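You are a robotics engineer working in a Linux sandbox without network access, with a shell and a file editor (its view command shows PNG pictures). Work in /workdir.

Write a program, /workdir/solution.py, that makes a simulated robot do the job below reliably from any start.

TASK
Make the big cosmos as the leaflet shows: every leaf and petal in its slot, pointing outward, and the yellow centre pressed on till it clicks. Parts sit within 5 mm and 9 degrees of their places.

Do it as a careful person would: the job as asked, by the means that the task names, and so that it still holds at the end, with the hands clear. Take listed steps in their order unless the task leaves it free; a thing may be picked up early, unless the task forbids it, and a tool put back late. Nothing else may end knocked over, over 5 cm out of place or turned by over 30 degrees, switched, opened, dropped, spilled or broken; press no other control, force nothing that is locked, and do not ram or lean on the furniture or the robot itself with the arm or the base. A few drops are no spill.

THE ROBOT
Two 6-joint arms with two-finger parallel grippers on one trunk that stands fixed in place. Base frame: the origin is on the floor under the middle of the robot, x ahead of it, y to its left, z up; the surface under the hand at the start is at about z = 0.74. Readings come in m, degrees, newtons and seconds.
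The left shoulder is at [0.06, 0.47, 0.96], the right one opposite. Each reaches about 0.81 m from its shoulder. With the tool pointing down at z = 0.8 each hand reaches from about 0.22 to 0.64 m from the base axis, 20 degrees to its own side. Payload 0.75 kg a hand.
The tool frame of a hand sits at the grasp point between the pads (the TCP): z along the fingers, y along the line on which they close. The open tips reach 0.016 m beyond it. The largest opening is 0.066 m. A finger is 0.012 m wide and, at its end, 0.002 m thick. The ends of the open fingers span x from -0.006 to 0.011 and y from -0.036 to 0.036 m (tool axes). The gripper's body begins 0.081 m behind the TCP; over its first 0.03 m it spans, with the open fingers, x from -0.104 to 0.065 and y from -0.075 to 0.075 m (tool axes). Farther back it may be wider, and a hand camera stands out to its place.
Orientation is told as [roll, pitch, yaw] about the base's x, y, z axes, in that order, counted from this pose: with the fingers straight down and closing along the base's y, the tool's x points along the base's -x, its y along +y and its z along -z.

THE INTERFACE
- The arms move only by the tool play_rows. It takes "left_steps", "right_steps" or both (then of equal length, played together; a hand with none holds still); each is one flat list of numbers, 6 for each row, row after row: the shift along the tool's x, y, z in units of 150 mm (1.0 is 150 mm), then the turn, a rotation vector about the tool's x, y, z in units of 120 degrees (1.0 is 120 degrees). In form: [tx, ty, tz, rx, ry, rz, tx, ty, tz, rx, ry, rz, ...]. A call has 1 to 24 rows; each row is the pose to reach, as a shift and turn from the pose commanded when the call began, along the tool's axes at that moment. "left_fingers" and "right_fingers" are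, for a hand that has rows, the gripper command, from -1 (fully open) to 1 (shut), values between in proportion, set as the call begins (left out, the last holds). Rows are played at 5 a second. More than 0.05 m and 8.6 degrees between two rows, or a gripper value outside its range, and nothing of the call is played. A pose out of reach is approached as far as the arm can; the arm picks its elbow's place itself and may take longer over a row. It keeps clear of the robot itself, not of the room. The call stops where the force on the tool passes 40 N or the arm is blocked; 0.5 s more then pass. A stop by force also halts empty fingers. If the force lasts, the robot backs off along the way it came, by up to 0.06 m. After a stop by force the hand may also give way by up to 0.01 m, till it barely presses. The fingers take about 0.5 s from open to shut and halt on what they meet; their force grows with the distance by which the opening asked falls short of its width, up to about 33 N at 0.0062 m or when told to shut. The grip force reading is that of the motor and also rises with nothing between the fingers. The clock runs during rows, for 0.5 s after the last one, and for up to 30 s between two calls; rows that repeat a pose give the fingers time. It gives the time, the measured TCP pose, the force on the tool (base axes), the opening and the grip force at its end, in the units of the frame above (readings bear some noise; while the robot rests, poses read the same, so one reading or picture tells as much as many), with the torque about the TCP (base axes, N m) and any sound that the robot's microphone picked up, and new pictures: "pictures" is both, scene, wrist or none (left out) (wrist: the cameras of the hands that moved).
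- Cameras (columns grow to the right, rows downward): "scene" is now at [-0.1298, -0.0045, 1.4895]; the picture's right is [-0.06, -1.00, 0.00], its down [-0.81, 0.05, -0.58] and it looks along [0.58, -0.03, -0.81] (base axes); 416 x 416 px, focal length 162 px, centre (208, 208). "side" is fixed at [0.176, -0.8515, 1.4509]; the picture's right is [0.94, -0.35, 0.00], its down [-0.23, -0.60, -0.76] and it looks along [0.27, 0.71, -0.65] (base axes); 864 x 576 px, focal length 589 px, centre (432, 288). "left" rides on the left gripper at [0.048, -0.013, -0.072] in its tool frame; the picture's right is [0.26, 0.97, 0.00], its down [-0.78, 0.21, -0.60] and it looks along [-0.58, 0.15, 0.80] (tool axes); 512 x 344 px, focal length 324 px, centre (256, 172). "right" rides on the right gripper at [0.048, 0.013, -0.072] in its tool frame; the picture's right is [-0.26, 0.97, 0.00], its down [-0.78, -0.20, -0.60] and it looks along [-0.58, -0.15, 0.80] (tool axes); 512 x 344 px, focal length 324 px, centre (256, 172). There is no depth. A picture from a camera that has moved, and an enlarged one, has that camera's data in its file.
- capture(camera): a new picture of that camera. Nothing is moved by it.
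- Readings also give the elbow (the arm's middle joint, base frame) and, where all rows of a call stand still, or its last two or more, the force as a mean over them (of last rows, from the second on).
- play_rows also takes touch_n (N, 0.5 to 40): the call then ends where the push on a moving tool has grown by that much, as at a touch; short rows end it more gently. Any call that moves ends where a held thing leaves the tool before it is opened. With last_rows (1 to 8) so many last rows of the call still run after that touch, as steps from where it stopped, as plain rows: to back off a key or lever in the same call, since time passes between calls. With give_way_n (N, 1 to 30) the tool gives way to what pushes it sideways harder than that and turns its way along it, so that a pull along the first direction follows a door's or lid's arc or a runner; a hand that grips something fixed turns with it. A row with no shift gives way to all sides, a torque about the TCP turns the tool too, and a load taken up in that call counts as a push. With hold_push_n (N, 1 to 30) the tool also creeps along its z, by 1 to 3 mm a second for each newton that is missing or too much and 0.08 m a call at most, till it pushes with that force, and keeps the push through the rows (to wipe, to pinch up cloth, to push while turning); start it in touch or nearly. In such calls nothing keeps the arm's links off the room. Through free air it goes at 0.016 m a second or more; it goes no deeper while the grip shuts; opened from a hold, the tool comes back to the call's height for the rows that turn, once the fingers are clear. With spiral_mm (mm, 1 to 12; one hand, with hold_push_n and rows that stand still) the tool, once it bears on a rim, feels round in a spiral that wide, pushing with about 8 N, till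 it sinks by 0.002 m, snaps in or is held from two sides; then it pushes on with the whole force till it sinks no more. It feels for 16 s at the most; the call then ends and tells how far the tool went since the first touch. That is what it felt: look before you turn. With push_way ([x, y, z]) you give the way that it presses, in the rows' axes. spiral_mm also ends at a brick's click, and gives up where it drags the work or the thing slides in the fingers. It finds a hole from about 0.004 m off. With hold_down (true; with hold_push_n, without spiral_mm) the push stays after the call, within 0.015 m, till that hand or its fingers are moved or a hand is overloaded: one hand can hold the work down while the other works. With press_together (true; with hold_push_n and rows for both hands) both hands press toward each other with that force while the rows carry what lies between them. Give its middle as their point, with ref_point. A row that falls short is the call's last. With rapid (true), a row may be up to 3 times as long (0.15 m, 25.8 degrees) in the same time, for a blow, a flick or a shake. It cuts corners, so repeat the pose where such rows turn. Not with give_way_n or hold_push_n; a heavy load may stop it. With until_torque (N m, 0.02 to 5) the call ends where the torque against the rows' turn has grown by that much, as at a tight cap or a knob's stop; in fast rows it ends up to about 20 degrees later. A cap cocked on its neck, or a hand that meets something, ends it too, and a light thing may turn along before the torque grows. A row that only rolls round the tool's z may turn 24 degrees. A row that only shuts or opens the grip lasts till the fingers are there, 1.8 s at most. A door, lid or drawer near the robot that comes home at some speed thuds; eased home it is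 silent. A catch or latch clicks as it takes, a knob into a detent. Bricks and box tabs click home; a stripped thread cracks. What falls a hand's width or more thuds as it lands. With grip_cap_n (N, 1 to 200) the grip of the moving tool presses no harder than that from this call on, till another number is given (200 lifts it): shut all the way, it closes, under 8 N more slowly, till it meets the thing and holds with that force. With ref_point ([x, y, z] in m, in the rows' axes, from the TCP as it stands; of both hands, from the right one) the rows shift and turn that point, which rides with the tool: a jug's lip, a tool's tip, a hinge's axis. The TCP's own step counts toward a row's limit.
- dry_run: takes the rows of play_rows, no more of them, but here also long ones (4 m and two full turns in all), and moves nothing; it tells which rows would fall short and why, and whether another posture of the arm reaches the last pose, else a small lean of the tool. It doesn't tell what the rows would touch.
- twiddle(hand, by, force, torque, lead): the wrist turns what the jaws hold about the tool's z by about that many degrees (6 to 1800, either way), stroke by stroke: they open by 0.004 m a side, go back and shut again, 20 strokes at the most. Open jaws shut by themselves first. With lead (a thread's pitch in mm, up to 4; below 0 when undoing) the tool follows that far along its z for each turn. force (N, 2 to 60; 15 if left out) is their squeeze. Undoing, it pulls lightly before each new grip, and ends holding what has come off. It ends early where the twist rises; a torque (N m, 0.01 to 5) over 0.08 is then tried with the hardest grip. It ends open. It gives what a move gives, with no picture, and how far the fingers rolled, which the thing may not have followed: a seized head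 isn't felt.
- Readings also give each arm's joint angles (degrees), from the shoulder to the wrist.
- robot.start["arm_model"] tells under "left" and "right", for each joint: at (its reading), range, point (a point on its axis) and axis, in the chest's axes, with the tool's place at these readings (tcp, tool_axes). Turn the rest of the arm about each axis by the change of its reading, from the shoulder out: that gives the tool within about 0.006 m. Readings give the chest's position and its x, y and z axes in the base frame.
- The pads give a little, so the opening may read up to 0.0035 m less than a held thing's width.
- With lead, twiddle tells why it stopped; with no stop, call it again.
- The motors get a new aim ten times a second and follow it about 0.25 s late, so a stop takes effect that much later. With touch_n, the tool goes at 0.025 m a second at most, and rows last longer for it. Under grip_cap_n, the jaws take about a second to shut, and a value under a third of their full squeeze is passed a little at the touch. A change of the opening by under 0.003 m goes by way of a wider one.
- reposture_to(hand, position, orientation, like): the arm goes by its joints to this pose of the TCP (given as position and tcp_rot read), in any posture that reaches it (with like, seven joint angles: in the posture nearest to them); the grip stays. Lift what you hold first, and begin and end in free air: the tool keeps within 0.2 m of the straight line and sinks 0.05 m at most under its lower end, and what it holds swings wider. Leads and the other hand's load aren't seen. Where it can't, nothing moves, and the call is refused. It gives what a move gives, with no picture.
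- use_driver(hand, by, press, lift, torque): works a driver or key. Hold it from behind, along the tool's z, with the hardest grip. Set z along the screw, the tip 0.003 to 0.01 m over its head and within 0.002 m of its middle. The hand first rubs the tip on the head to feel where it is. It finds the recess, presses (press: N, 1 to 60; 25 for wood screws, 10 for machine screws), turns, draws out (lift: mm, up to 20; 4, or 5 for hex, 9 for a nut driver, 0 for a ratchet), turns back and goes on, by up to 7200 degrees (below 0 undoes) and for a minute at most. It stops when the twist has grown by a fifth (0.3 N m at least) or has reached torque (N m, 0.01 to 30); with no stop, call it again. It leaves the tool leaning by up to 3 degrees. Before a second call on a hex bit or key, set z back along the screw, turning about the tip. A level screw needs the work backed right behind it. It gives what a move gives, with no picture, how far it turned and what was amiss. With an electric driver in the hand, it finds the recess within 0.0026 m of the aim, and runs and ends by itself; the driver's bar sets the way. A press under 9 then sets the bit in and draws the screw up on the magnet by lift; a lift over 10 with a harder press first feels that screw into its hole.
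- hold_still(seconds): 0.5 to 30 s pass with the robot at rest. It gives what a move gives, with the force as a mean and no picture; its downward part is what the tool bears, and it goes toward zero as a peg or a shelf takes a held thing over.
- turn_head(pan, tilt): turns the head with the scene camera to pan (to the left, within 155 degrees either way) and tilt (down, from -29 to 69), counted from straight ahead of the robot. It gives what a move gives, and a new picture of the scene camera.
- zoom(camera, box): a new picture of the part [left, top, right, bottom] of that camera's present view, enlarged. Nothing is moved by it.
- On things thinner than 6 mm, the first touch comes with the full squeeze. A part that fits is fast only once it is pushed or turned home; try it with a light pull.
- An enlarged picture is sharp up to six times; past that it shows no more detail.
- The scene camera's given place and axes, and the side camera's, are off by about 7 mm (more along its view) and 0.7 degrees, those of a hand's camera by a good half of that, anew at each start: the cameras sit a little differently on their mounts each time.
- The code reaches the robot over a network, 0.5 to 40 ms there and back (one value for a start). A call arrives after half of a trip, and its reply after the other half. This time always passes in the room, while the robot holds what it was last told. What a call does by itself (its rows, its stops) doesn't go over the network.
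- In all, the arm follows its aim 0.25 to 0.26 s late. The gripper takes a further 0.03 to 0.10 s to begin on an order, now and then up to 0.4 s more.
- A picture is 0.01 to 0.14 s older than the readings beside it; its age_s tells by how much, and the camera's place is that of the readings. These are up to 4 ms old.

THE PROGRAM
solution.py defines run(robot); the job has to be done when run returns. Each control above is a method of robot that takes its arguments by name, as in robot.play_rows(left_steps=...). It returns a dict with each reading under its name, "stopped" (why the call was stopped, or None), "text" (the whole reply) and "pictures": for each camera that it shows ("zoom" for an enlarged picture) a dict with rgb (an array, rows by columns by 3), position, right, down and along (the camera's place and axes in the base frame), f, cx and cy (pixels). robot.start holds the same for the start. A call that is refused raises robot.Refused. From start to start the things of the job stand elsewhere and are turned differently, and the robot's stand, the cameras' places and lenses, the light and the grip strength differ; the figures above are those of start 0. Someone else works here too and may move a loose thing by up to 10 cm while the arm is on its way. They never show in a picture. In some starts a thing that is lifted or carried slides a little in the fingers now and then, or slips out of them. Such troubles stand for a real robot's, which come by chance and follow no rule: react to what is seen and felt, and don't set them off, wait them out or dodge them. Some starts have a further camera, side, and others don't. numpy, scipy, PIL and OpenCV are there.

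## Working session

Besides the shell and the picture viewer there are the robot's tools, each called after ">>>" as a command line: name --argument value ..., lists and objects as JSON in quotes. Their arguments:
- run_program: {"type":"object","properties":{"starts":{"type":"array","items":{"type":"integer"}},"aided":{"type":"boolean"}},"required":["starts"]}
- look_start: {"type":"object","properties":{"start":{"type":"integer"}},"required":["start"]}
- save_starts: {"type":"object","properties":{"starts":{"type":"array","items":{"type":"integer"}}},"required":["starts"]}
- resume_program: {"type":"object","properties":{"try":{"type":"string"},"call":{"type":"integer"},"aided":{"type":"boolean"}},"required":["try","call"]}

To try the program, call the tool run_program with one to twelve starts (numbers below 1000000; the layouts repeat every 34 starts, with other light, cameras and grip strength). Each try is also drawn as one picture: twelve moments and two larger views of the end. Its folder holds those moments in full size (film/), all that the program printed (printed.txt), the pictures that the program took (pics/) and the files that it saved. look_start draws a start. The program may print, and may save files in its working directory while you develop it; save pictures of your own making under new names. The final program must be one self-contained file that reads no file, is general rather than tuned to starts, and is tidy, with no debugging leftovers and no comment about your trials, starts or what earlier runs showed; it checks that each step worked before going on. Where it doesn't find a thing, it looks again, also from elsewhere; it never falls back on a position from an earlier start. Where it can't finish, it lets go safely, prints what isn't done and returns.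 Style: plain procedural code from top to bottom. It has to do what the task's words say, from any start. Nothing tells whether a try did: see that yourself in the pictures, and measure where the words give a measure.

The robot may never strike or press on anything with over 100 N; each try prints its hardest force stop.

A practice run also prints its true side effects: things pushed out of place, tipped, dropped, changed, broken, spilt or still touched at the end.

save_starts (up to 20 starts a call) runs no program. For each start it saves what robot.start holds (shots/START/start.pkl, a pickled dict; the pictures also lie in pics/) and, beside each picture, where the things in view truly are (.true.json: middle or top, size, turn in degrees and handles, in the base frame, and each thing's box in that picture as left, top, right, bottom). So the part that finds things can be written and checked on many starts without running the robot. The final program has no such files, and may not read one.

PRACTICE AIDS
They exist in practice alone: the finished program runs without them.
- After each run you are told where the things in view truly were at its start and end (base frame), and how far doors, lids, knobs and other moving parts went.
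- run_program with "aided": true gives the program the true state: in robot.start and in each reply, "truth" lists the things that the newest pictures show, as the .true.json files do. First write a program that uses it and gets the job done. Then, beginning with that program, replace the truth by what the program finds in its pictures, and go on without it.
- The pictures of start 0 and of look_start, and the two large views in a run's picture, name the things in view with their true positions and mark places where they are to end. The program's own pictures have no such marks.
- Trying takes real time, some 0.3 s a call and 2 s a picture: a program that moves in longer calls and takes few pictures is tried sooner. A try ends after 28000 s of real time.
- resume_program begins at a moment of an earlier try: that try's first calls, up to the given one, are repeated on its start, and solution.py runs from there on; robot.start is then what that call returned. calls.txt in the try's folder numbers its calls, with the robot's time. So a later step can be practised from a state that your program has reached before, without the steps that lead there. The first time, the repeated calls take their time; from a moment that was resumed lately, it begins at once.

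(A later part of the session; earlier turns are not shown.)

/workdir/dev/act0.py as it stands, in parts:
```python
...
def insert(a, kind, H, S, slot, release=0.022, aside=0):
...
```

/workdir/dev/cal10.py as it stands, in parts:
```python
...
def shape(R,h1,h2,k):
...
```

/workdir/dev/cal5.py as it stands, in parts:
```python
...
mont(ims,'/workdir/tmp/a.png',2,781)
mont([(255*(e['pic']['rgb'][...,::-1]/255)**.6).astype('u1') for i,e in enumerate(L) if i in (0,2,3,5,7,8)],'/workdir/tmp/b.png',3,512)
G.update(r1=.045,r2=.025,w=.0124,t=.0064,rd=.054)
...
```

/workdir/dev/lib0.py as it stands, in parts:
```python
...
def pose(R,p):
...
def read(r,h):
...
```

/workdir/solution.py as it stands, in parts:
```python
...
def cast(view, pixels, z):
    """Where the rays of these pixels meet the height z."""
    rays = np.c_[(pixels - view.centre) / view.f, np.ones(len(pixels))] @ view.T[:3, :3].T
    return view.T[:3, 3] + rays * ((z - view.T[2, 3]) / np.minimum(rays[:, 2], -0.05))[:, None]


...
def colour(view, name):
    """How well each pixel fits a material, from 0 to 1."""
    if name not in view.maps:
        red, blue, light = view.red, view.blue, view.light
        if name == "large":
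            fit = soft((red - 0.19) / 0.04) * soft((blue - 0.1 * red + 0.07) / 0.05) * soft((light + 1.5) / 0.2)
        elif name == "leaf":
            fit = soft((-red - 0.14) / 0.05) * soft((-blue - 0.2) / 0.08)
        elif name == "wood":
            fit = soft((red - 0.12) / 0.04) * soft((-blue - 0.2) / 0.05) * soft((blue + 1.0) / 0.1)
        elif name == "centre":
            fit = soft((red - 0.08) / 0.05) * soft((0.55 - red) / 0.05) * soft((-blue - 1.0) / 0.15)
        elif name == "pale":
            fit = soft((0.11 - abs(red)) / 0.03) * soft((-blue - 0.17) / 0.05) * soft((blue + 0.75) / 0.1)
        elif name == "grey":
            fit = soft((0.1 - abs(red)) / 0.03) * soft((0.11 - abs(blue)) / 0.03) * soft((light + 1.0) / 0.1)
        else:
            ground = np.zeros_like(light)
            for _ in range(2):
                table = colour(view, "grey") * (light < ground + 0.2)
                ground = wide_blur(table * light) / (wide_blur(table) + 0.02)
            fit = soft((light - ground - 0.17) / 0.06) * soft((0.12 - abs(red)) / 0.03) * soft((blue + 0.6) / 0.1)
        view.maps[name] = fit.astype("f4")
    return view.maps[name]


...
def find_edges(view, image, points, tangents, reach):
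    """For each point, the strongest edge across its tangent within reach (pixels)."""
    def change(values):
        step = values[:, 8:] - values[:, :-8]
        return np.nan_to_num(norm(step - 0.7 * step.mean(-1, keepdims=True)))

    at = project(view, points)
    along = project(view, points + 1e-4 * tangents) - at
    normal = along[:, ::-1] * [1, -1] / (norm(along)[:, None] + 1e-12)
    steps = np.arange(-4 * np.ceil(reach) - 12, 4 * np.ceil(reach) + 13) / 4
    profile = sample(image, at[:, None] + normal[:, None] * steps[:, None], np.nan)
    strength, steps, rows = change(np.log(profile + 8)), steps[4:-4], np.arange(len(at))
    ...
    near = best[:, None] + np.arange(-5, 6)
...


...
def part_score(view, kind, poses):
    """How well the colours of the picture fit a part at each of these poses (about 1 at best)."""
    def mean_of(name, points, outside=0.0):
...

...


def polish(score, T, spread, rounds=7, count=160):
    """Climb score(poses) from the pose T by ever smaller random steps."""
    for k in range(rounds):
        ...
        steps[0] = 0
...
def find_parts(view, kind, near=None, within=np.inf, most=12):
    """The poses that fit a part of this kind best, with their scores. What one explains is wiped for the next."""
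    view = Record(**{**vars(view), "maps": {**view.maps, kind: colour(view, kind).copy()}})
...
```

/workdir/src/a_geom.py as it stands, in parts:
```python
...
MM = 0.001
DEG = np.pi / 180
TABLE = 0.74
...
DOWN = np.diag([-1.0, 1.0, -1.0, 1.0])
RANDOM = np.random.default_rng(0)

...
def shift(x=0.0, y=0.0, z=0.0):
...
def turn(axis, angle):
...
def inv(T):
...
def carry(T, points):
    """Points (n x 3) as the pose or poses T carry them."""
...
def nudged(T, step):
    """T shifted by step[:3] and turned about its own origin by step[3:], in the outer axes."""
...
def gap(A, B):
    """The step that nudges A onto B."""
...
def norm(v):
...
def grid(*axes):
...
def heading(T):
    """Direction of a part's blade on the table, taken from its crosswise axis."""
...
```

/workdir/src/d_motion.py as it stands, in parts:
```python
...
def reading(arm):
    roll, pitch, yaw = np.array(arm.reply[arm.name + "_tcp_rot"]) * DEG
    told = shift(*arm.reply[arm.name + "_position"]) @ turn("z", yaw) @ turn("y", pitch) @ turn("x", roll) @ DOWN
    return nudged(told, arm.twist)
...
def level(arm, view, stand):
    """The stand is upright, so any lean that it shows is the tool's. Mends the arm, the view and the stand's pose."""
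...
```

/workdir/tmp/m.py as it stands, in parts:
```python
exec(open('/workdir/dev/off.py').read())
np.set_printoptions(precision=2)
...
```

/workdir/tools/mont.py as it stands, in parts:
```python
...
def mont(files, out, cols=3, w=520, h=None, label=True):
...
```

View /workdir/tmp/a.png

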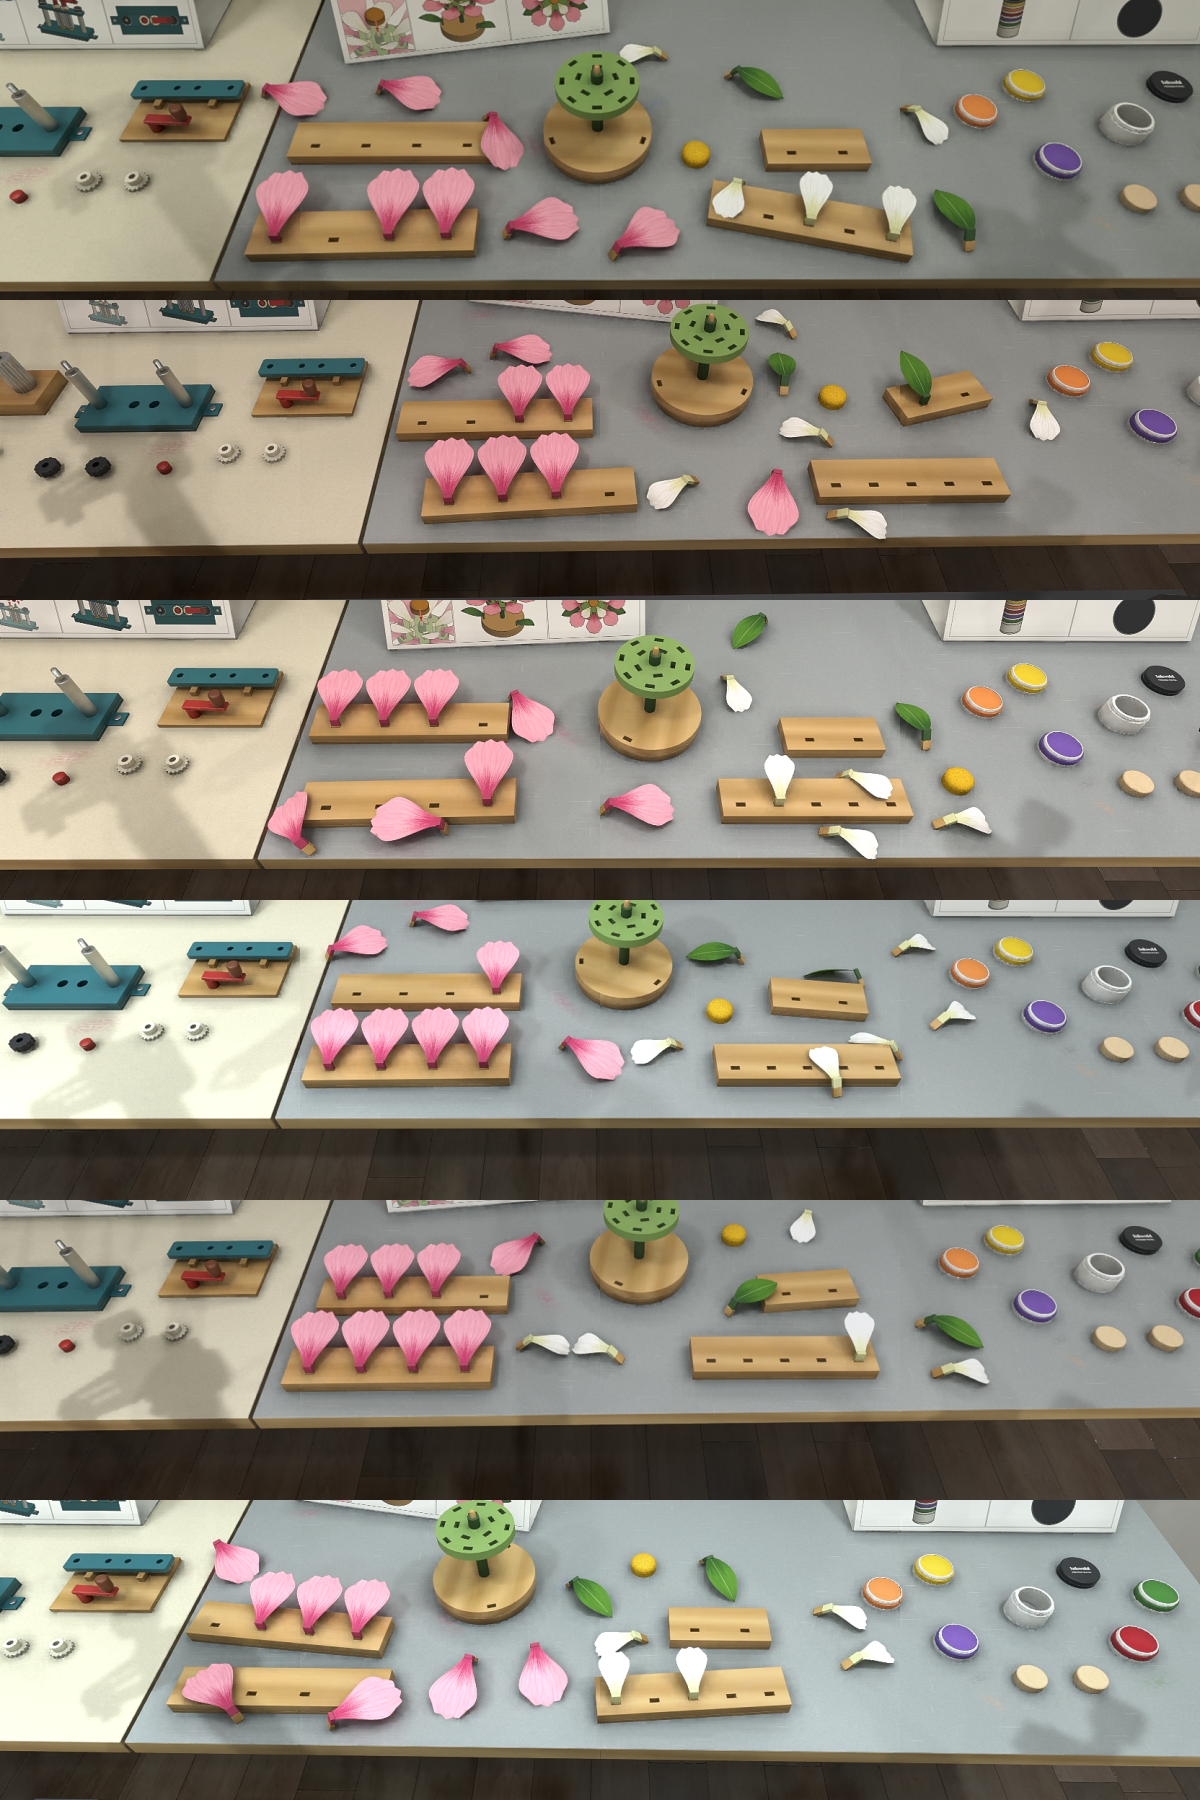

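```bash
cd /workdir; cp -r src tmp/src_ctx4; cat > src/b_model.py <<'E'


# ---------------------------------------------------------------- shapes

def box(xs, ys, zs):
    """All points with these coordinates, which are given in mm."""
    return np.c_[tuple(grid(xs, ys, zs))] * MM


def arc(radius, z, angles):
    c, s = np.cos(angles), np.sin(angles)
    return np.c_[radius * c, radius * s, z + 0 * c], np.c_[-s, c, 0 * c]


def rings(*profile, count=36):
    """Points round the z axis for each (radius, z) in mm."""
    return np.vstack([arc(radius * MM, z * MM, np.arange(count) * 2 * np.pi / count)[0] for radius, z in profile])


def mirrored(points):
    return np.vstack([points, points * [1, -1, 1]])


# A leaf or petal has its origin under its tab, z along the tab and x toward the blade.
HALF_X, HALF_Y, CHAMFER, TAB, COLLAR = 2.9 * MM, 5.9 * MM, 3 * MM, 16 * MM, 29.9 * MM
RIMS = {  # one half of each blade's rim, in mm
    "large": [(3.1, 6.4, 28.3), (9.1, 8.4, 30.3), (16.2, 12.1, 32.6), (24.5, 17.4, 35.5), (34.8, 24.1, 38.9),
              (42.2, 28.5, 41.3), (50.2, 31.8, 43.6), (56.8, 32.4, 45.2), (62.5, 31.1, 46.1), (71.5, 24.3, 46.3),
              (82.6, 17, 46.5), (83.1, 12.7, 45), (82.6, 8.5, 43.4), (87.8, 0, 44.6)],
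    "small": [(3.6, 6.5, 29.7), (6.6, 7.4, 32.3), (12.2, 10.2, 36.9), (16.3, 12.6, 40.1), (20.9, 15.4, 43.6),
              (25, 17.6, 46.6), (29.3, 19.3, 49.4), (33.6, 19.8, 51.9), (37.3, 18.9, 53.6), (45.1, 13.3, 55.1),
              (48.5, 10.7, 55.5), (48.8, 8, 54.4), (48.5, 5.3, 53.5), (51.6, 0, 54.2)],
    "leaf": [(2.2, 6.4, 30.8), (8.5, 12.2, 34.4), (16.9, 16.9, 38.7), (25.8, 19.7, 42.9), (32.9, 20.4, 45.7),
             (39.2, 20, 47.9), (45.4, 18.6, 49.7), (52.3, 16, 51.2), (60.8, 11.7, 52.3), (69, 6.2, 52.5),
             (76.7, 0, 52.5)]}
RIMS = {kind: np.array(rim) * MM for kind, rim in RIMS.items()}
LYING = {"large": 27 * DEG, "small": 47 * DEG, "leaf": 34 * DEG, "centre": 0.0}  # tilt when resting on the table
HEAD = shift(0, 0, COLLAR)

# The yellow centre has its origin in the middle of its flat underside.
CENTRE_R = 18.5 * MM
DOME = rings((18.5, 0), (18.5, 10.5), (17, 13.5), (13.5, 16), (8, 18), (2, 18.7))

PIECES = {kind: [box((-2.9, 2.9), (-5.9, 5.9), heights) for heights in ((0, 16), (16, 30))]
          + [mirrored(rim[k:k + 2]) for k in range(len(rim) - 1)] for kind, rim in RIMS.items()}
PIECES["centre"] = [DOME]
BODY = {kind: np.vstack([PIECES[kind][0], mirrored(rim), rim * [1, 0, 1]]) for kind, rim in RIMS.items()}
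BODY["centre"] = rings((18.5, 0), (17, 14), count=12)

# The stand has its origin in the middle of the green disc's top.
DISC_R, DISC_H, BOSS_R, BOSS_H, PEG_R, PEG_H = 54 * MM, 14 * MM, 8 * MM, 17 * MM, 4 * MM, 29 * MM
BASE_R, BASE_TOP, STAND_H, RACK_H = 75 * MM, -95 * MM, 123 * MM, 20 * MM
BASE, STEM, DISC = rings((75, -123), (75, -95)), rings((8, -95), (8, 29)), rings((54, 0), (54, -14), (10, -30))
SLOT_X, SLOT_Y, DEPTH = 3.3 * MM, 6.3 * MM, 14 * MM
SLOTS = {"leaf": turn("z", np.array([-20, -160]) * DEG) @ shift(66 * MM, 0, BASE_TOP),  # in the leaflet's order
         "large": turn("z", np.arange(0, 360, 45) * DEG) @ shift(45 * MM),
         "small": turn("z", np.arange(18, 360, 72) * DEG) @ shift(25 * MM),
         "centre": shift(0, 0, [BOSS_H + DEPTH])}
SEATS = {kind: slots @ shift(0, 0, -DEPTH) for kind, slots in SLOTS.items()}

# The hand, in the tool frame. A finger's y counts from its inner face.
PAD = np.array([3.4, 0, 17]) * MM  # between the fingertips
FINGER = np.vstack([box((-1.5, 8.5), (0, 2.5), (17.4,)), box((-24, 22), (6, 28), (-45,)),
                    box((-24, 22), (8, 36), (-62,))])
FINGERTIP = np.vstack([box((-1.5, 8.5), (0, 2.5), (17,)), box((-5, 10.5), (1, 7), (7,)),
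                       box((-9, 13), (2, 12), (-5,)), box((-14, 1, 16), (3, 18), (-20,))])
HAND = np.vstack([box((-20, 0, 22), (-38, -15, 15, 38), (-40,)), box((-20, 27), np.linspace(-75, 75, 7), (-68,)),
                  box((-20, 27), (-75, 75), (-100,)), box((-114, -88, -62, -40), (-22, 0, 22), (-90,)),
                  box((-114,), (-22, 0, 22), (-135,)), box((48, 68), (-26, 0, 26), (-68,)),
                  box((68,), (-26, 0, 26), (-94,)), rings((42, -150), (42, -220), count=8)])


def segments(pieces):
    """Sample points and their tangents along straight pieces (from, to, count)."""
    points, tangents = [], []
    for a, b, count in pieces:
        a, b = np.array(a), np.array(b)
        points.append(a + np.outer((np.arange(count) + 0.5) / count * 0.9 + 0.05, b - a))
        tangents.append(np.tile((b - a) / norm(b - a), (count, 1)))
    return np.vstack(points), np.vstack(tangents)


def finger_edges(opening):
    corners = np.array([(7.96, 0.24, 17.38), (-1.23, 0.1, 17.13), (-12.17, 3.08, -14),
                        (8.58, 2.48, 16.59), (14.88, 15.42, -14)]) * MM + [0, opening / 2, 0]
    return segments([(c[i], c[j], count) for c in (corners, corners * [1, -1, 1])
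                     for i, j, count in ((0, 1, 4), (1, 2, 12), (3, 4, 10))])


def silhouette(points, eye):
    """The outline of a convex body from the place eye."""
    rays = (points - eye) @ np.linalg.svd(eye[None])[2].T
    outline = points[cv2.convexHull((rays[:, 1:] / rays[:, :1]).astype("f4"), returnPoints=False)[:, 0]]
    return segments([(a, b, 1 + int(norm(b - a) / 0.004)) for a, b in zip(outline, np.roll(outline, 1, 0))])


def part_edges(kind, eye, with_tab=True):
    """The edges of a part that show from the place eye."""
    if kind == "centre":
        return silhouette(DOME, eye)
    corners = [(HALF_X, HALF_Y), (-HALF_X, HALF_Y), (-HALF_X, -HALF_Y), (HALF_X, -HALF_Y)]
    facing = [eye[1] > HALF_Y, eye[0] < -HALF_X, eye[1] < -HALF_Y, eye[0] > HALF_X]
    pieces = []
    for i, (c, d) in enumerate(zip(corners, corners[1:] + corners[:1])):
        if facing[i] != facing[i - 1]:
            pieces.append(((*c, TAB + MM), (*c, COLLAR - MM), 6))
            if with_tab:
                pieces.append(((*c, CHAMFER + MM), (*c, TAB - MM), 6))
        if facing[i]:
            pieces.append(((*c, TAB), (*d, TAB), 5))
            if with_tab:
                pieces.append(((*c, CHAMFER), (*d, CHAMFER), 5))
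        elif i != 3:
            pieces.append(((*c, COLLAR), (*d, COLLAR), 4))
    for rim in (RIMS[kind], RIMS[kind] * [1, -1, 1]):
        pieces += [(a, b, 3) for a, b in zip(rim, rim[1:])]
    return segments(pieces)


def blade_points(kind, across, wider=0.0):
    rim = RIMS[kind][1:-1] + [0, wider, 0]
    return np.vstack([rim * [1, share, 1] for share in across])


INSIDE = {kind: blade_points(kind, (-0.8, -0.3, 0.3, 0.8)) for kind in RIMS}
AROUND = {kind: np.vstack([blade_points(kind, (1, -1), 5 * MM), rim[-1] + box((5,), (-8, 0, 8), (0,))])
          for kind, rim in RIMS.items()}
INSIDE["centre"], AROUND["centre"] = rings((6, 9), (15, 9), count=12), rings((27, 9), count=24)
MIDDLE = {kind: points.mean(0) for kind, points in INSIDE.items()}


def slot_edges(slots):
    points, tangents = segments(
        [((s * SLOT_X, -4.5 * MM, 0), (s * SLOT_X, 4.5 * MM, 0), 5) for s in (1, -1)]
        + [((-2 * MM, s * SLOT_Y, 0), (2 * MM, s * SLOT_Y, 0), 3) for s in (1, -1)])
    return carry(slots, points).reshape(-1, 3), (tangents @ np.swapaxes(slots[:, :3, :3], 1, 2)).reshape(-1, 3)


def pieces_at(kind, T):
    return [carry(T, piece) for piece in PIECES[kind]]


def seated_pieces(stand, filled):
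    return [piece for kind in SEATS for seat in SEATS[kind][filled[kind]] for piece in pieces_at(kind, stand @ seat)]
E
cat > src/c_vision.py <<'E'


# ---------------------------------------------------------------- pictures

def soft(x):
    return 0.5 + 0.5 * np.tanh(x)


def tint_of(rgb):
    """A camera's colour cast, from a picture that shows mostly the grey table."""
    pixels = np.log(rgb[::3, ::3].reshape(-1, 3) + 6.0)
    pixels, tint = pixels[pixels.mean(1) > 4.1], np.zeros(3)
    for spread in (0.35, 0.15, 0.08):
        tint = np.median(pixels[np.ptp(pixels - tint, axis=1) < spread], axis=0)
    return tint - tint.mean()


def make_view(picture, tint, mend=np.eye(4)):
    """A picture with its camera's pose, and its colours as logarithms relative to the grey table."""
    u, _, v = np.linalg.svd(np.c_[picture["right"], picture["down"], picture["along"]])
    T = shift(*picture["position"])
    T[:3, :3] = u @ v
    rgb = cv2.GaussianBlur(picture["rgb"].astype("f4"), (0, 0), 0.7)
    log = (np.log(rgb + 6) - tint).astype("f4")
    light = log.mean(2)
    table = np.median(np.r_[light[(np.ptp(log, axis=2) < 0.08) & (light > 4.1)], np.full(300, 5.0)])
    return Record(T=T @ mend, f=picture["f"], centre=np.array([picture["cx"], picture["cy"]]), rgb=rgb,
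                  red=log[..., 0] - log[..., 1], blue=log[..., 2] - log[..., 1], light=light - np.float32(table),
                  clear=np.ones_like(light), colours={}, masked={}, tool=None)


def project(view, points):
    q = (points - view.T[:3, 3]) @ view.T[:3, :3]
    return q[..., :2] / np.maximum(q[..., 2:], 0.01) * view.f + view.centre


def cast(view, pixels, z):
    """Where the rays of these pixels meet the height z."""
    rays = np.c_[(pixels - view.centre) / view.f, np.ones(len(pixels))] @ view.T[:3, :3].T
    return view.T[:3, 3] + rays * ((z - view.T[2, 3]) / np.minimum(rays[:, 2], -0.05))[:, None]


def sample(image, pixels, outside=0.0):
    flat = (pixels.reshape(-1, 2) - 0.5).astype("f4")
    count = len(flat)
    flat = np.vstack([flat, np.zeros((-count % 1024 + 1024, 2), "f4")]).reshape(-1, 1024, 2)
    out = cv2.remap(image, flat, None, cv2.INTER_LINEAR, borderMode=cv2.BORDER_CONSTANT, borderValue=(outside,) * 3)
    return out.reshape(-1, *image.shape[2:])[:count].reshape(pixels.shape[:-1] + image.shape[2:])


def blot(view, image, pieces, margin):
    """A copy of the image with these convex pieces blacked out, and a margin (pixels) round them."""
    image = image.copy()
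    for piece in pieces:
        hull = cv2.convexHull(np.clip(project(view, piece), -9000, 9000).astype("i4"))
        cv2.fillConvexPoly(image, hull, 0)
        cv2.polylines(image, [hull], True, 0, 2 * margin + 1)
    return image


def hide(view, pieces, margin=1):
    """The view with all that these pieces cover marked as telling nothing."""
    return Record(**{**vars(view), "clear": blot(view, view.clear, pieces, margin), "masked": {}})


def in_sight(view, points):
    return sample(view.clear, project(view, points)) > 0.7


def wide_blur(image):
    small = cv2.resize(image.astype("f4"), None, fx=1 / 8, fy=1 / 8, interpolation=cv2.INTER_AREA)
    return cv2.resize(cv2.GaussianBlur(small, (0, 0), 4), image.shape[::-1])


def colour(view, name):
    """How well each pixel fits a material, from 0 to 1."""
    if name not in view.colours:
        red, blue, light = view.red, view.blue, view.light
        if name == "large":
            fit = soft((red - 0.19) / 0.04) * soft((blue - 0.1 * red + 0.07) / 0.05) * soft((light + 1.5) / 0.2)
        elif name == "leaf":
            fit = soft((-red - 0.14) / 0.05) * soft((-blue - 0.2) / 0.08)
        elif name == "disc":
            fit = colour(view, "leaf") * soft((light + 0.75) / 0.1)
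        elif name == "wood":
            fit = soft((red - 0.12) / 0.04) * soft((-blue - 0.2) / 0.05) * soft((blue + 1.0) / 0.1)
        elif name == "centre":
            fit = soft((red - 0.14) / 0.05) * soft((0.55 - red) / 0.05) * soft((-blue - 0.95) / 0.15)
        elif name == "pale":
            fit = soft((0.11 - abs(red)) / 0.03) * soft((-blue - 0.17) / 0.05) * soft((blue + 0.75) / 0.1)
        elif name == "grey":
            fit = soft((0.1 - abs(red)) / 0.03) * soft((0.11 - abs(blue)) / 0.03) * soft((light + 1.0) / 0.1)
        elif name == "cream":
            fit = soft((red - blue - 0.1) / 0.02) * soft((0.26 - red + blue) / 0.02) * soft((light + 0.8) / 0.1)
        elif name == "light":
            fit = np.clip(light, -1.5, 0)
        else:
            ground = np.zeros_like(light)
            for _ in range(2):
                table = colour(view, "grey") * (light < ground + 0.2)
                ground = wide_blur(table * light) / (wide_blur(table) + 0.02)
            fit = soft((light - ground - 0.17) / 0.06) * soft((0.12 - abs(red)) / 0.03) * soft((blue + 0.6) / 0.1)
        view.colours[name] = fit.astype("f4")
    return view.colours[name]


def share(view, name, poses, points):
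    """For each pose, the share of these points that shows a material. Hidden points count for little."""
    if name not in view.masked:
        view.masked[name] = np.dstack([colour(view, name) * view.clear, view.clear])
    fit, seen = np.moveaxis(sample(view.masked[name], project(view, carry(poses, points))).mean(-2), -1, 0)
    return fit / (0.25 + 0.75 * seen)


# ---------------------------------------------------------------- fitting a shape to a picture

def spread_of(mm, degrees):
    return np.r_[np.broadcast_to(mm, 3) * MM, np.broadcast_to(degrees, 3) * DEG]


def polish(score, T, spread, rounds=7, count=160):
    """Climb score(poses) from the pose T by ever smaller random steps."""
    for k in range(rounds):
        steps = RANDOM.normal(size=(count, 6)) * spread * 0.72 ** k
        steps[0] = 0
        poses = nudged(T, steps)
        scores = score(poses)
        T = poses[scores.argmax()]
    return T, float(scores.max())


def find_edges(view, points, tangents, reach):
    """For each point, the strongest edge across its tangent within reach (pixels)."""
    def change(values):
        step = values[:, 8:] - values[:, :-8]
        return np.nan_to_num(norm(step - 0.7 * step.mean(-1, keepdims=True)))

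    at = project(view, points)
    along = project(view, points + 1e-4 * tangents) - at
    normal = along[:, ::-1] * [1, -1] / (norm(along)[:, None] + 1e-12)
    steps = np.arange(-4 * np.ceil(reach) - 12, 4 * np.ceil(reach) + 13) / 4
    across = at[:, None] + normal[:, None] * steps[:, None]
    profile = sample(view.rgb, across, np.nan)
    strength, steps, rows = change(np.log(profile + 8)), steps[4:-4], np.arange(len(at))
    peak = (strength[:, 5:-5] >= strength[:, 6:-4]) & (strength[:, 5:-5] >= strength[:, 4:-6])
    peak &= sample(view.clear, across[:, 9:-9]) > 0.7
    best = (peak * np.sqrt(strength[:, 5:-5]) * np.exp(-0.5 * (steps[5:-5] / reach) ** 2)).argmax(1) + 5
    near = best[:, None] + np.arange(-5, 6)
    slope = change(profile)[rows[:, None], near]
    weight = np.maximum(slope - 0.75 * slope.max(1, keepdims=True), 0) + 1e-9
    offset = (weight * steps[near]).sum(1) / weight.sum(1)
    found = peak[rows, best - 5] & (strength[rows, best] > 0.035) & np.isfinite(profile).all((1, 2))
    return at + normal * offset[:, None], normal, found


def fit_edges(views, edges, T, spread, reaches):
    """Move the pose T till its edges(eye) lie on edges of the pictures.

    spread tells how far it may move along and about its own axes, reaches how far (mm) each round looks.
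    Gives the pose and the share of the edge points in sight that were met.
    """
    prior, met = T, 0.0
    for reach in reaches:
        matches = []
        for view in views:
            points, tangents = edges((inv(T) @ view.T)[:3, 3])
            seen = in_sight(view, carry(T, points))
            if seen.any():
                points, tangents = points[seen], tangents[seen] @ T[:3, :3].T
                pixels = np.clip(reach * MM * view.f / np.median(norm(carry(T, points) - view.T[:3, 3])), 1.5, 60)
                matches.append((view, points, *find_edges(view, carry(T, points), tangents, pixels), pixels / 3))
        if not matches:
            return T, 0.0
        for _ in range(3):
            tries = T @ nudged(np.eye(4), np.vstack([np.zeros(6), 1e-5 * np.eye(6)]))
            miss = np.hstack([((project(view, carry(tries, points)) - target) * normal).sum(-1) / noise + 1e3 * ~found
                              for view, points, target, normal, found, noise in matches])
            slope = (miss[1:] - miss[0]) / 1e-5
            weight = (miss[0] < 500) / (1 + miss[0] ** 2) ** 1.5
            pull = np.diag(1 / spread ** 2)
            step = np.linalg.solve((slope * weight) @ slope.T + pull,
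                                   pull @ gap(np.eye(4), inv(T) @ prior) - (slope * weight) @ miss[0])
            T = T @ nudged(np.eye(4), step)
        met = float((abs(miss[0]) < 1.5).sum() / max(miss.shape[1], 25))
    return T, met


# ---------------------------------------------------------------- finding the parts

STALK = {"large": "large", "small": "pale", "leaf": "leaf"}


def part_score(view, kind, poses):
    """How well the colours of the picture fit a part at each of these poses (about 1 at best)."""
    blade = share(view, kind, poses, INSIDE[kind]) - 0.8 * share(view, kind, poses, AROUND[kind])
    if kind == "centre":
        return blade - share(view, "small", poses, rings((21, 9), count=24))
    collar, beside = box((0,), (-3, 3), (18, 23, 28)), box((0,), (-10, 10), (8, 16, 24))
    stalk = share(view, STALK[kind], poses, collar) - share(view, STALK[kind], poses, beside)
    return 0.75 * blade + 0.25 * stalk + 0.1 * share(view, "wood", poses, collar - [0, 0, 15 * MM])


def on_ground(kind, poses, level=TABLE):
    """The poses raised or lowered till the part touches that level."""
    lowest = carry(poses, BODY[kind])[..., 2].min(-1)
    return shift(0, 0, level - lowest) @ poses


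def resting_poses(kind, tumbled):
    """How a part rests: upright in a rack, lying flat or partly on a rack, or after a fall on its back or side."""
    if kind == "centre":
        return shift(0, 0, TABLE + np.array([0, RACK_H]))
    tilts = np.array([4 * DEG, *(LYING[kind] + np.array([0, -13, 12, 0]) * DEG)])
    poses = shift(0, 0, TABLE + np.array([6, 2, 2, 21, 22]) * MM) @ turn("y", tilts)
    fallen = [turn("y", np.pi + 0.65 * LYING[kind]), *(turn("y", 0.3) @ turn("x", np.array([65, -65]) * DEG))]
    return np.concatenate([poses, on_ground(kind, np.array(fallen))]) if tumbled else poses


def find_parts(view, kind, most, tumbled, near=None, within=np.inf):
    """The poses that fit a part of this kind best, with their scores. What one explains is wiped for the next."""
    view = Record(**{**vars(view), "colours": {**view.colours, kind: colour(view, kind)}, "masked": {}})
    pixels = np.argwhere((colour(view, kind) * view.clear)[::2, ::2] > 0.6)[:, ::-1] * 2 + 0.5
    spins = turn("z", np.arange(0, 360, 360 if kind == "centre" else 15) * DEG)
    middle, poses = shift(*MIDDLE[kind]), []
    for rest in resting_poses(kind, tumbled) @ middle:
        places = np.unique(np.round(cast(view, pixels, rest[2, 3])[:, :2] / 0.008), axis=0) * 0.008
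        keep = (places[:, 0] > 0.2) & (places[:, 0] < 0.8) & (abs(places[:, 1]) < 0.72)
        places = places[keep if near is None else norm(places - near[:2]) < within]
        poses.append((shift(places[:, :1], places[:, 1:]) @ spins @ shift(*-rest[:2, 3]) @ rest).reshape(-1, 4, 4))
    poses, found = np.concatenate(poses), []

    def score(T):
        return part_score(view, kind, T @ inv(middle)) - 0.04 * (T[:, 2, 2] < 0.45)

    scores = np.hstack([score(chunk) for chunk in np.array_split(poses, len(poses) // 8000 + 1)])
    while len(found) < most and scores.max(initial=0) > 0.3:
        distance = norm((poses - poses[scores.argmax()])[:, :3, 3])
        left, tries = np.where(distance < 0.035, scores, -1), []
        while len(tries) < 6 and left.max() > 0.25:
            first = poses[left.argmax()]
            tries.append(polish(score, first, spread_of(3, 0 if kind == "centre" else (3, 3, 7))))
            left[norm((poses - first)[:, :3, 0]) < 0.35] = -1
        T, best = max(tries, key=lambda t: t[1])
        found.append((T @ inv(middle), best))
        view.colours[kind], view.masked = blot(view, colour(view, kind), pieces_at(kind, T @ inv(middle)), 1), {}
        around = (distance < 0.09) & (scores > 0.25)
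        scores[around] = np.minimum(scores[around], score(poses[around]))
        scores[distance < 0.01] = -1
    return sorted(found, key=lambda t: -t[1])


def fit_part(views, kind, T, spread, reaches=(3, 2, 1.2, 0.8, 0.6), with_tab=True):
    def edges(eye):
        points, tangents = part_edges(kind, eye + pivot[:3, 3], with_tab)
        return points - pivot[:3, 3], tangents

    pivot = np.eye(4) if kind == "centre" else HEAD
    T, met = fit_edges(views, edges, T @ pivot, spread * (np.repeat([1, 0.3], 3) if kind == "centre" else 1), reaches)
    return T @ inv(pivot), met


# ---------------------------------------------------------------- finding the stand

def empty_slots(filled, kinds=("leaf", "large", "small")):
    return np.concatenate([SLOTS[kind][~filled[kind]] for kind in kinds])


def stand_edges(filled, eye):
    toward = np.arctan2(eye[1], eye[0])
    outlines = [slot_edges(empty_slots(filled)), arc(DISC_R, 0, np.arange(0, 360, 6) * DEG),
                arc(BASE_R, BASE_TOP, toward + np.arange(0, 360, 6) * DEG)]
    for radius, low, high in ((BOSS_R, 3 * MM, BOSS_H - 2 * MM), (PEG_R, BOSS_H + 2 * MM, PEG_H - 3 * MM)):
        tangent = np.arccos(min(radius / norm(eye[:2]), 1))
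        outlines.append(segments([((radius * np.cos(a), radius * np.sin(a), low),
                                   (radius * np.cos(a), radius * np.sin(a), high), 5)
                                  for a in (toward - tangent, toward + tangent)]))
    points, tangents = (np.vstack(part) for part in zip(*outlines))
    through = points + (eye - points) * (points[:, 2:] / (points[:, 2:] - eye[2]))
    under_disc = (points[:, 2] < -MM) & (norm(through[:, :2]) < DISC_R + 6 * MM)
    near_rim = (norm(points[:, :2]) > BASE_R - MM) & (points[:, :2] @ eye[:2] > BASE_R ** 2)
    seen = ~under_disc & ~near_rim & ((points[:, 2] < -MM) | (eye[2] > 0.01))
    return points[seen], tangents[seen]


def fit_stand(views, T, filled, spread, reaches):
    views = [hide(view, seated_pieces(T, filled), int(view.f / 150)) for view in views]
    return fit_edges(views, lambda eye: stand_edges(filled, eye), T, spread, reaches)


def disc_score(view, poses):
    return (share(view, "disc", poses, rings((16, 0), (35, 0), (51, 0), count=24))
            - share(view, "disc", poses, rings((58, 0), (58, -14), count=24)))


def stand_score(view, poses, filled):
    """How well the picture fits the disc, its empty slots and the petals in the others."""
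    def at(slots, points):
        return carry(slots, points).reshape(-1, 3)

    score = disc_score(view, poses)
    for kind in ("large", "small"):
        empty, seats = SLOTS[kind][~filled[kind]], SEATS[kind][filled[kind]]
        if len(empty):
            score += 0.1 * len(empty) * (share(view, "light", poses, at(empty, box((0,), (-9, 9), (0,))))
                                         - share(view, "light", poses, at(empty, box((0,), (-4, 0, 4), (0,)))))
        if len(seats):
            score += 0.12 * len(seats) * (share(view, kind, poses, at(seats, INSIDE[kind][::3]))
                                          - share(view, kind, poses, at(seats, AROUND[kind][::3])))
    return score


def track_stand(view, T, filled):
    """The stand's pose and score, looking only near the pose T."""
    return max((polish(lambda poses: stand_score(view, poses, filled), T, spread_of(mm, (1.5, 1.5, 2.5)), 8, 250)
                for mm in (3, 8)), key=lambda t: t[1])


def find_stand(view, filled):
    """The stand's pose and score, looking everywhere."""
    pixels = np.argwhere(colour(view, "disc")[::2, ::2] > 0.6)[:, ::-1] * 2 + 0.5
    places = np.unique(np.round(cast(view, pixels, TABLE + STAND_H)[:, :2] / 0.004), axis=0) * 0.004
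    places = places[(places[:, 0] > 0.2) & (places[:, 0] < 0.8)]
    if not len(places):
        return None, 0.0
    poses = shift(*places.T, TABLE + STAND_H)
    rough = disc_score(view, poses) + filled["large"].mean() * share(view, "large", poses, rings((100, 28)))
    x, y, yaw = grid(np.arange(-3, 4) * 3 * MM, np.arange(-3, 4) * 3 * MM, np.arange(0, 360, 3) * DEG)
    poses = poses[rough.argmax()] @ shift(x, y) @ turn("z", yaw)
    scores, tries = stand_score(view, poses, filled), []
    for _ in range(6):
        tries.append(polish(lambda T: stand_score(view, T, filled), poses[scores.argmax()], spread_of(2, 1.5)))
        scores[np.cos(yaw - yaw[scores.argmax()]) > 0.95] = -9
    return max(tries, key=lambda t: t[1])
E
cat > src/e_world.py <<'E'


# ---------------------------------------------------------------- a map of the table

CELL, CORNER = 4 * MM, np.array([0.1, -0.92])
CELLS = CORNER + CELL * np.moveaxis(np.mgrid[:220, :460], 0, -1)
BARE, RACK, OTHER, VOID = range(4)


def at_cells(image, points):
    index = np.clip(np.rint((points[..., :2] - CORNER) / CELL).astype(int), 0, np.array(image.shape) - 1)
    return image[index[..., 0], index[..., 1]]


def piled(heights, pieces):
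    """The map of heights with these convex pieces added."""
    layer = np.zeros_like(heights)
    for piece in sorted(pieces, key=lambda piece: piece[:, 2].max()):
        corners = np.rint((piece[:, 1::-1] - CORNER[::-1]) / CELL).astype("i4")
        cv2.fillConvexPoly(layer, cv2.convexHull(corners), float(piece[:, 2].max()))
    return np.maximum(heights, layer)


def label_cells(view, before):
    """What stands on each cell, the job's things aside. Hidden cells stay as before, or are like their neighbours."""
    def from_above(image, z, outside):
        return sample(image.astype("f4"), project(view, np.dstack([CELLS, z + 0 * CELLS[..., 0]])), outside) > 0.5

    table = np.maximum(colour(view, "grey") * (1 - colour(view, "small")), colour(view, "cream"))
    labels = np.argmax([table, colour(view, "wood"), 0.4 + 0 * table], 0).astype("u1")
    nearest = ndimage.distance_transform_edt(view.clear < 0.5, return_distances=False, return_indices=True)
    labels = labels[tuple(nearest)]
    other = ndimage.binary_opening(ndimage.binary_closing(labels == OTHER, iterations=2), iterations=4)
    other = cv2.morphologyEx(other.astype("u1"), cv2.MORPH_CLOSE, np.ones((21, 21), "u1"))
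    cells = np.where(from_above(labels == RACK, TABLE, 0) & from_above(labels == RACK, TABLE + RACK_H, 0), RACK, BARE)
    cells[from_above(other, TABLE, 1)] = OTHER
    cells[np.cumsum(from_above(labels == BARE, TABLE, 0), 0) < 2] = VOID
    if before is not None:
        seen = from_above(view.clear, TABLE, 1) & from_above(view.clear, TABLE + RACK_H, 1)
        cells = np.where(seen, cells, before)
    return cells


def heights_of(cells):
    """Racks have a known height. Other things may rise like a leaning sign, as high as their shadow allows."""
    row = np.arange(len(cells))[:, None]
    front = row - np.maximum.accumulate(np.where(cells == OTHER, 0, row))
    back = np.minimum.accumulate(np.where(cells == OTHER, 999, row)[::-1])[::-1] - row
    other = np.minimum(0.01 + CELL * np.minimum(1.9 * front, 1.2 * back), 0.22)
    return (TABLE + np.select([cells == RACK, cells == OTHER], [RACK_H, other])).astype("f4")


# ---------------------------------------------------------------- taking stock

def scene_view(job):
    """The work area from the head, stitched from four enlarged pictures."""
    if job.boxes is None:
        lens = make_view(job.robot.turn_head(pan=0, tilt=50)["pictures"]["scene"], 0)
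        top, bottom = project(lens, np.array([[0.9, 0, TABLE], [0.24, 0, TABLE]]))[:, 1].astype(int).tolist()
        lefts = (int(lens.centre[0]) + (bottom - top) * np.arange(-2, 2)).tolist()
        job.boxes = [[left, top, left + bottom - top, bottom] for left in lefts]
    tiles = [job.robot.zoom(camera="scene", box=part)["pictures"]["zoom"] for part in job.boxes]
    strips = [tile["rgb"].astype("f4") + 1 for tile in tiles]
    gains = np.cumprod([1] + [np.median(a[:, -2:] / b[:, :2]) for a, b in zip(strips, strips[1:])])
    rgb = np.hstack([strip * gain / gains[2] for strip, gain in zip(strips, gains)])
    return make_view({**tiles[0], "rgb": rgb}, tint_of(np.hstack(strips[1:3])[:, strips[0].shape[1] // 2:]))


def upright(stand):
    return shift(*stand[:2, 3], TABLE + STAND_H) @ turn("z", heading(stand))


def stand_pieces(stand, filled):
    return [carry(stand, piece) for piece in (STEM, DISC)] + seated_pieces(stand, filled)


def place_of(part):
    return carry(part.pose, MIDDLE[part.kind][None])[0]


def wanted(job, kind):
    """How many parts of this kind should still lie about."""
    return int((~job.filled[kind]).sum()) - sum(arm.kind == kind for arm in job.arms)


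def take_stock(job, view):
    """Find the stand, the loose parts and all else in a view of the whole work area."""
    stand, score = find_stand(view, job.filled)
    if job.stand is not None:
        still, still_score = track_stand(view, job.stand, job.filled)
        stand, score = (still, still_score) if still_score > score - 0.05 else (stand, score)
    if score < 0.5:
        raise Trouble("the stand is not in sight")
    stand = fit_stand([view], stand, job.filled, spread_of(4, 1.5), (2, 1.2, 0.8))[0]
    job.stand = upright(shift(*cast(view, project(view, stand[None, :3, 3]), TABLE + STAND_H)[0] - stand[:3, 3]) @ stand)
    view, parts = hide(view, stand_pieces(stand, job.filled), 3), []
    for kind in SLOTS:
        found = [Record(kind=kind, pose=T, score=score)
                 for T, score in find_parts(view, kind, wanted(job, kind) + 2, job.tumbled)]
        hidden = [part for part in job.parts
                  if part.kind == kind and in_sight(view, carry(part.pose, INSIDE[kind])).mean() < 0.6]
        parts += best_parts(job, kind, found + hidden)
    job.parts = parts
    view = hide(view, [carry(stand, BASE)] + [piece for p in parts for piece in pieces_at(p.kind, p.pose)], 4)
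    job.cells = label_cells(view, job.cells)
    job.fixed = heights_of(job.cells)


def best_parts(job, kind, candidates):
    """The likeliest of these, without doubles and without what a closer look has shown to be something else."""
    chosen = []
    for part in sorted(candidates, key=lambda part: -part.score):
        taken = [place_of(other) for other in chosen + job.ghosts if other.kind == kind]
        if part.score > 0.38 and all(norm(place - place_of(part)) > 0.022 for place in taken):
            chosen.append(part)
    return chosen[:max(wanted(job, kind), 0)]
E
cat > dev/dbg.py <<'E'


import pickle, time
np.set_printoptions(precision=1, suppress=True, linewidth=170)
LOG = []
KIND = {"large petal": "large", "small petal": "small", "crepe leaf": "leaf"}
def show(step): return np.r_[step[:3] / MM, step[3:] / DEG].round(1)
def true_pose(t):
    if t["name"] == "flower stand": return shift(t["centre"][0], t["centre"][1], TABLE + STAND_H) @ turn("z", t["yaw"] * DEG)
    return shift(*t["centre"]) @ turn("z", t["yaw"] * DEG) @ turn("y", t["tilt"] * DEG) @ shift(-(t["size"][0] / 2 - HALF_X), 0, -t["size"][2] / 2)
def save(name="log.pkl"): pickle.dump(LOG, open(name, "wb"))
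def paint(view, sets, k=1.5):
    im = cv2.resize(np.clip(view.rgb[..., ::-1], 0, 255).astype("u1"), None, fx=k, fy=k, interpolation=cv2.INTER_CUBIC)
    for P, c in zip(sets, [(255, 0, 0), (0, 255, 255), (0, 0, 255), (0, 255, 0), (255, 255, 0)] * 19):
        for u in np.clip(project(view, P) * k, -9999, 9999): cv2.circle(im, (int(u[0]), int(u[1])), 1, c, -1)
    return im
def outline(view, kind, T): return carry(T, part_edges(kind, (inv(T) @ view.T)[:3, 3])[0])
E
sed -i 's/^RANDOM = np.random.default_rng(0)$/RANDOM = np.random.default_rng(0)\n\n\nclass Trouble(Exception):\n    """A step did not go as planned."""/' src/a_geom.py
cat > dev/off.py <<'E'
import glob,sys,json
sys.path.insert(0,'/workdir/tools')
from mont import mont
for f in sorted(glob.glob('/workdir/src/*.py'))+['/workdir/dev/dbg.py']: exec(compile(open(f).read(),f,'exec'))
def load(path): return pickle.load(open(path,'rb'))
MOS=(0,1,2,5,6,7,9,11,13,15,16,18)
def mosaic(s):
    p=load(f'/workdir/runs/013_start{s}/log.pkl')[0]['picture']
    class R:
        k=0
        def zoom(self,**kw): self.k+=1; return {'pictures':{'zoom':{**p,'rgb':p['rgb'][:,416*self.k-416:416*self.k]}}}
    return scene_view(Record(robot=R(),boxes=[0]*4))
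def truth(s):
    t=json.load(open(f'/workdir/shots/{s}/pics/000_scene.true.json')); return t['things'] if isinstance(t,dict) else t
def fake_job():
    arms=[Record(name=n,side=s,shoulder=np.array([.06,.47*s,.96]),kind=None,offset=np.zeros(3)) for n,s in (('left',1),('right',-1))]
    return Record(arms=arms,filled={k:np.zeros(len(v),bool) for k,v in SLOTS.items()},stand=None,parts=[],ghosts=[],cells=None,tumbled=False,goal=None)
def map_image(job,k=2):
    H=piled(job.fixed,[carry(job.stand,BASE)]+stand_pieces(job.stand,job.filled)+[q for p in job.parts for q in pieces_at(p.kind,p.pose)])
    im=cv2.applyColorMap(np.clip(((H-TABLE)/.16)**.6*255,0,255).astype('u1'),cv2.COLORMAP_TURBO); im[job.cells==VOID]=0
    return cv2.resize(im[::-1,::-1],None,fx=k,fy=k,interpolation=cv2.INTER_NEAREST)[25*k:-25*k,50*k:-50*k].copy()
E
cat > dev/t_survey.py <<'E'
exec(open('/workdir/dev/off.py').read())
ims=[];jobs={}
for s in MOS:
    v=mosaic(s); job=fake_job(); t0=time.time(); take_stock(job,v); dt=time.time()-t0; jobs[s]=vars(job)
    T=truth(s); S=true_pose(T[0]); out=f"{s} {dt:.0f}s dS {show(gap(S,job.stand))[[0,1,5]]}"
    left=list(job.parts); bad=[]
    for t in T[1:]:
        k=KIND[t['name']]; P=true_pose(t); c=[p for p in left if p.kind==k]
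        p=min(c,key=lambda p:norm(gap(P@HEAD,p.pose@HEAD)[:3]),default=None)
        g=None if p is None else gap(P@HEAD,p.pose@HEAD)
        if p is None or norm(g[:3])>.05: bad.append(f"MISS {k} {P[:2,3]/MM}"); continue
        left.remove(p) if False else left.pop([q is p for q in left].index(True))
        if norm(g[3:])>16*DEG or norm(g[:3])>.025 or p.score<.55: bad.append(f"{k} t{t['tilt']} s{p.score:.2f} {show(g).round()}")
    print(out,[f"{p.kind} {p.score:.2f} {(p.pose[:2,3]/MM).round()}" for p in left],bad)
    ims.append((paint(v,[outline(v,p.kind,p.pose) for p in job.parts],1)[:,130:-130],map_image(job)))
pickle.dump(jobs,open('/workdir/tmp/jobs.pkl','wb'))
mont([m for a,m in ims],'/workdir/tmp/a.png',2,720); mont([a for a,m in ims],'/workdir/tmp/b.png',2,1000)
E
python dev/t_survey.py
```

```text
0 20s dS [-1.6 -7.2  0.4] ['centre 0.97 [ 485. -338.]'] ['large t27 s1.01 [-17. -10.  21.   1.   2.  -5.]', 'large t19 s1.03 [-16. -16.  16.   3.   2.  -0.]', 'small t32 s0.89 [-12.  -5.  18.  10.  13.   0.]', 'small t47 s1.03 [-20.  -3.  23.  -5.  -1.  -7.]']
1 17s dS [10.1 -0.8  1.1] ['leaf 0.82 [541. -42.]', 'centre 0.91 [ 443. -129.]'] ['large t27 s0.96 [-23. -15.  24.  -3.  -6.  -1.]', 'MISS leaf [583.2  55.7]', 'leaf t34 s1.08 [-9.  8. 30.  2. -3.  6.]']
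2 13s dS [-16.6   3.3  -0.1] ['leaf 1.06 [ 462. -248.]', 'centre 0.97 [333. -22.]'] ['large t27 s0.90 [-36.  -9.  20.   5.   2.   5.]', 'large t4 s0.99 [-29.  -3.   7.   1.   1.   6.]', 'small t47 s0.91 [-38.   9.  26.   1.   1.  -3.]', 'small t47 s0.94 [-41.  17.  23.   8.   7.  -0.]', 'MISS leaf [ 564.2 -304.9]']
5 13s dS [-10.8  -6.7  -0.8] ['leaf 1.00 [383. -41.]', 'centre 0.98 [ 427. -295.]'] ['large t15 s0.99 [-21. -12.  14.   8.  -9.   5.]', 'large t27 s0.92 [-28. -23.  16.   8.  -8.   4.]', 'large t27 s0.94 [-36. -17.  24.   2.   1.  -4.]', 'small t57 s0.92 [-32.  -8.  20.  -7. -13.  31.]', 'small t47 s0.93 [-24.  -5.   8.  -9.  12.  -2.]', 'MISS leaf [505.7 -32. ]']
6 16s dS [ -70.3 -818.1  -89.1] ['centre 0.95 [434. -65.]'] ['large t27 s0.94 [-3.  1. 14. 15.  2.  6.]', 'leaf t34 s1.08 [-7. 16. 20.  0. -3.  2.]']
7 13s dS [  11.9   16.6 -106.4] ['leaf 1.05 [ 499. -317.]', 'leaf 0.98 [ 623. -192.]', 'centre 0.98 [568.  95.]'] ['large t38 s0.77 [ 14.  13.   2.   6.   3. -16.]', 'large t4 s0.98 [19. 16. -9.  5. -6. -3.]', 'large t27 s0.94 [-6.  7. 23. -2. -5.  1.]', 'small t32 s0.99 [23.  8. -7. -5. -5.  1.]', 'small t47 s0.99 [24. 11. -3.  6. -7. -1.]', 'small t47 s1.04 [ 14.  17.  14.  -0. -10.  12.]', 'MISS leaf [ 640.7 -300.1]', 'MISS leaf [ 470.2 -421.5]']
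9 14s dS [16.5  4.2  0.1] ['centre 0.98 [ 444. -132.]'] ['large t38 s0.91 [ 7.  1.  9.  7. 14. 11.]', 'large t27 s1.01 [-8.  4. 30.  2. -2. -3.]']
11 11s dS [ 19.7 -11.8   0.5] ['centre 0.97 [ 553. -352.]'] ['small t47 s1.03 [ 2. -5. 25.  2. -6.  1.]', 'small t47 s0.97 [  6.  -7.  14.  -7.  11. -14.]', 'leaf t4 s1.08 [ 21. -14.   2.  -3.   2.  -3.]']
13 11s dS [-6.  15.6  0.2] ['leaf 0.98 [ 663. -213.]', 'centre 0.96 [ 388. -469.]'] ['large t35 s0.89 [-22.   4.  12.  -7.  -5.  17.]', 'large t4 s0.99 [ -0.  22. -12.  -1.  -3.  -2.]', 'large t4 s0.99 [  2.  21. -14.   6.  -1.   1.]', 'small t47 s1.03 [-16.  25.  16.   3.  -5.   2.]', 'small t4 s1.03 [-8. 16.  1.  8. -5. 13.]', 'small t47 s0.97 [-30.  26.  24.  -3.  -1.  -1.]', 'small t47 s0.93 [-15.  31.  17.   5.   1.   0.]', 'leaf t34 s1.09 [-7. 25.  1. -6.  1.  1.]', 'MISS leaf [ 751.5 -300.3]']
15 13s dS [-3.  13.3 -0. ] ['small 0.96 [ 625. -458.]', 'centre 0.93 [ 528. -177.]'] ['large t29 s0.98 [-16.  11.   7.  -0. -13. -14.]', 'large t27 s0.89 [-24.   8.  19.  -4.  -5. -10.]', 'small t52 s0.89 [-24.  32.  23.   1.  18. -40.]', 'MISS small [ 658.3 -495. ]', 'small t47 s0.93 [-13.  29.  12.   6.   9.   4.]', 'leaf t54 s0.39 [ -9.  13.  -6.  16.   1. -28.]']
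16 12s dS [ 8.9 -6.4  0.6] ['centre 0.96 [ 683. -216.]'] ['small t50 s1.00 [ -4. -10.   8.   7.   3.  23.]']
18 15s dS [ -87.5 -351.8  123.9] ['leaf 0.99 [502. -19.]', 'leaf 0.64 [607. 179.]', 'centre 0.82 [622. -65.]'] ['large t27 s0.91 [ -3. -32.  25.   1.  -2.  -6.]', 'small t47 s0.99 [-13. -14.  22.   1.  -5.   3.]', 'small t47 s0.92 [ -9. -13.  20.   9.  12.   6.]', 'MISS leaf [ 630.2 -139.9]', 'MISS leaf [577.3  68.5]']
```

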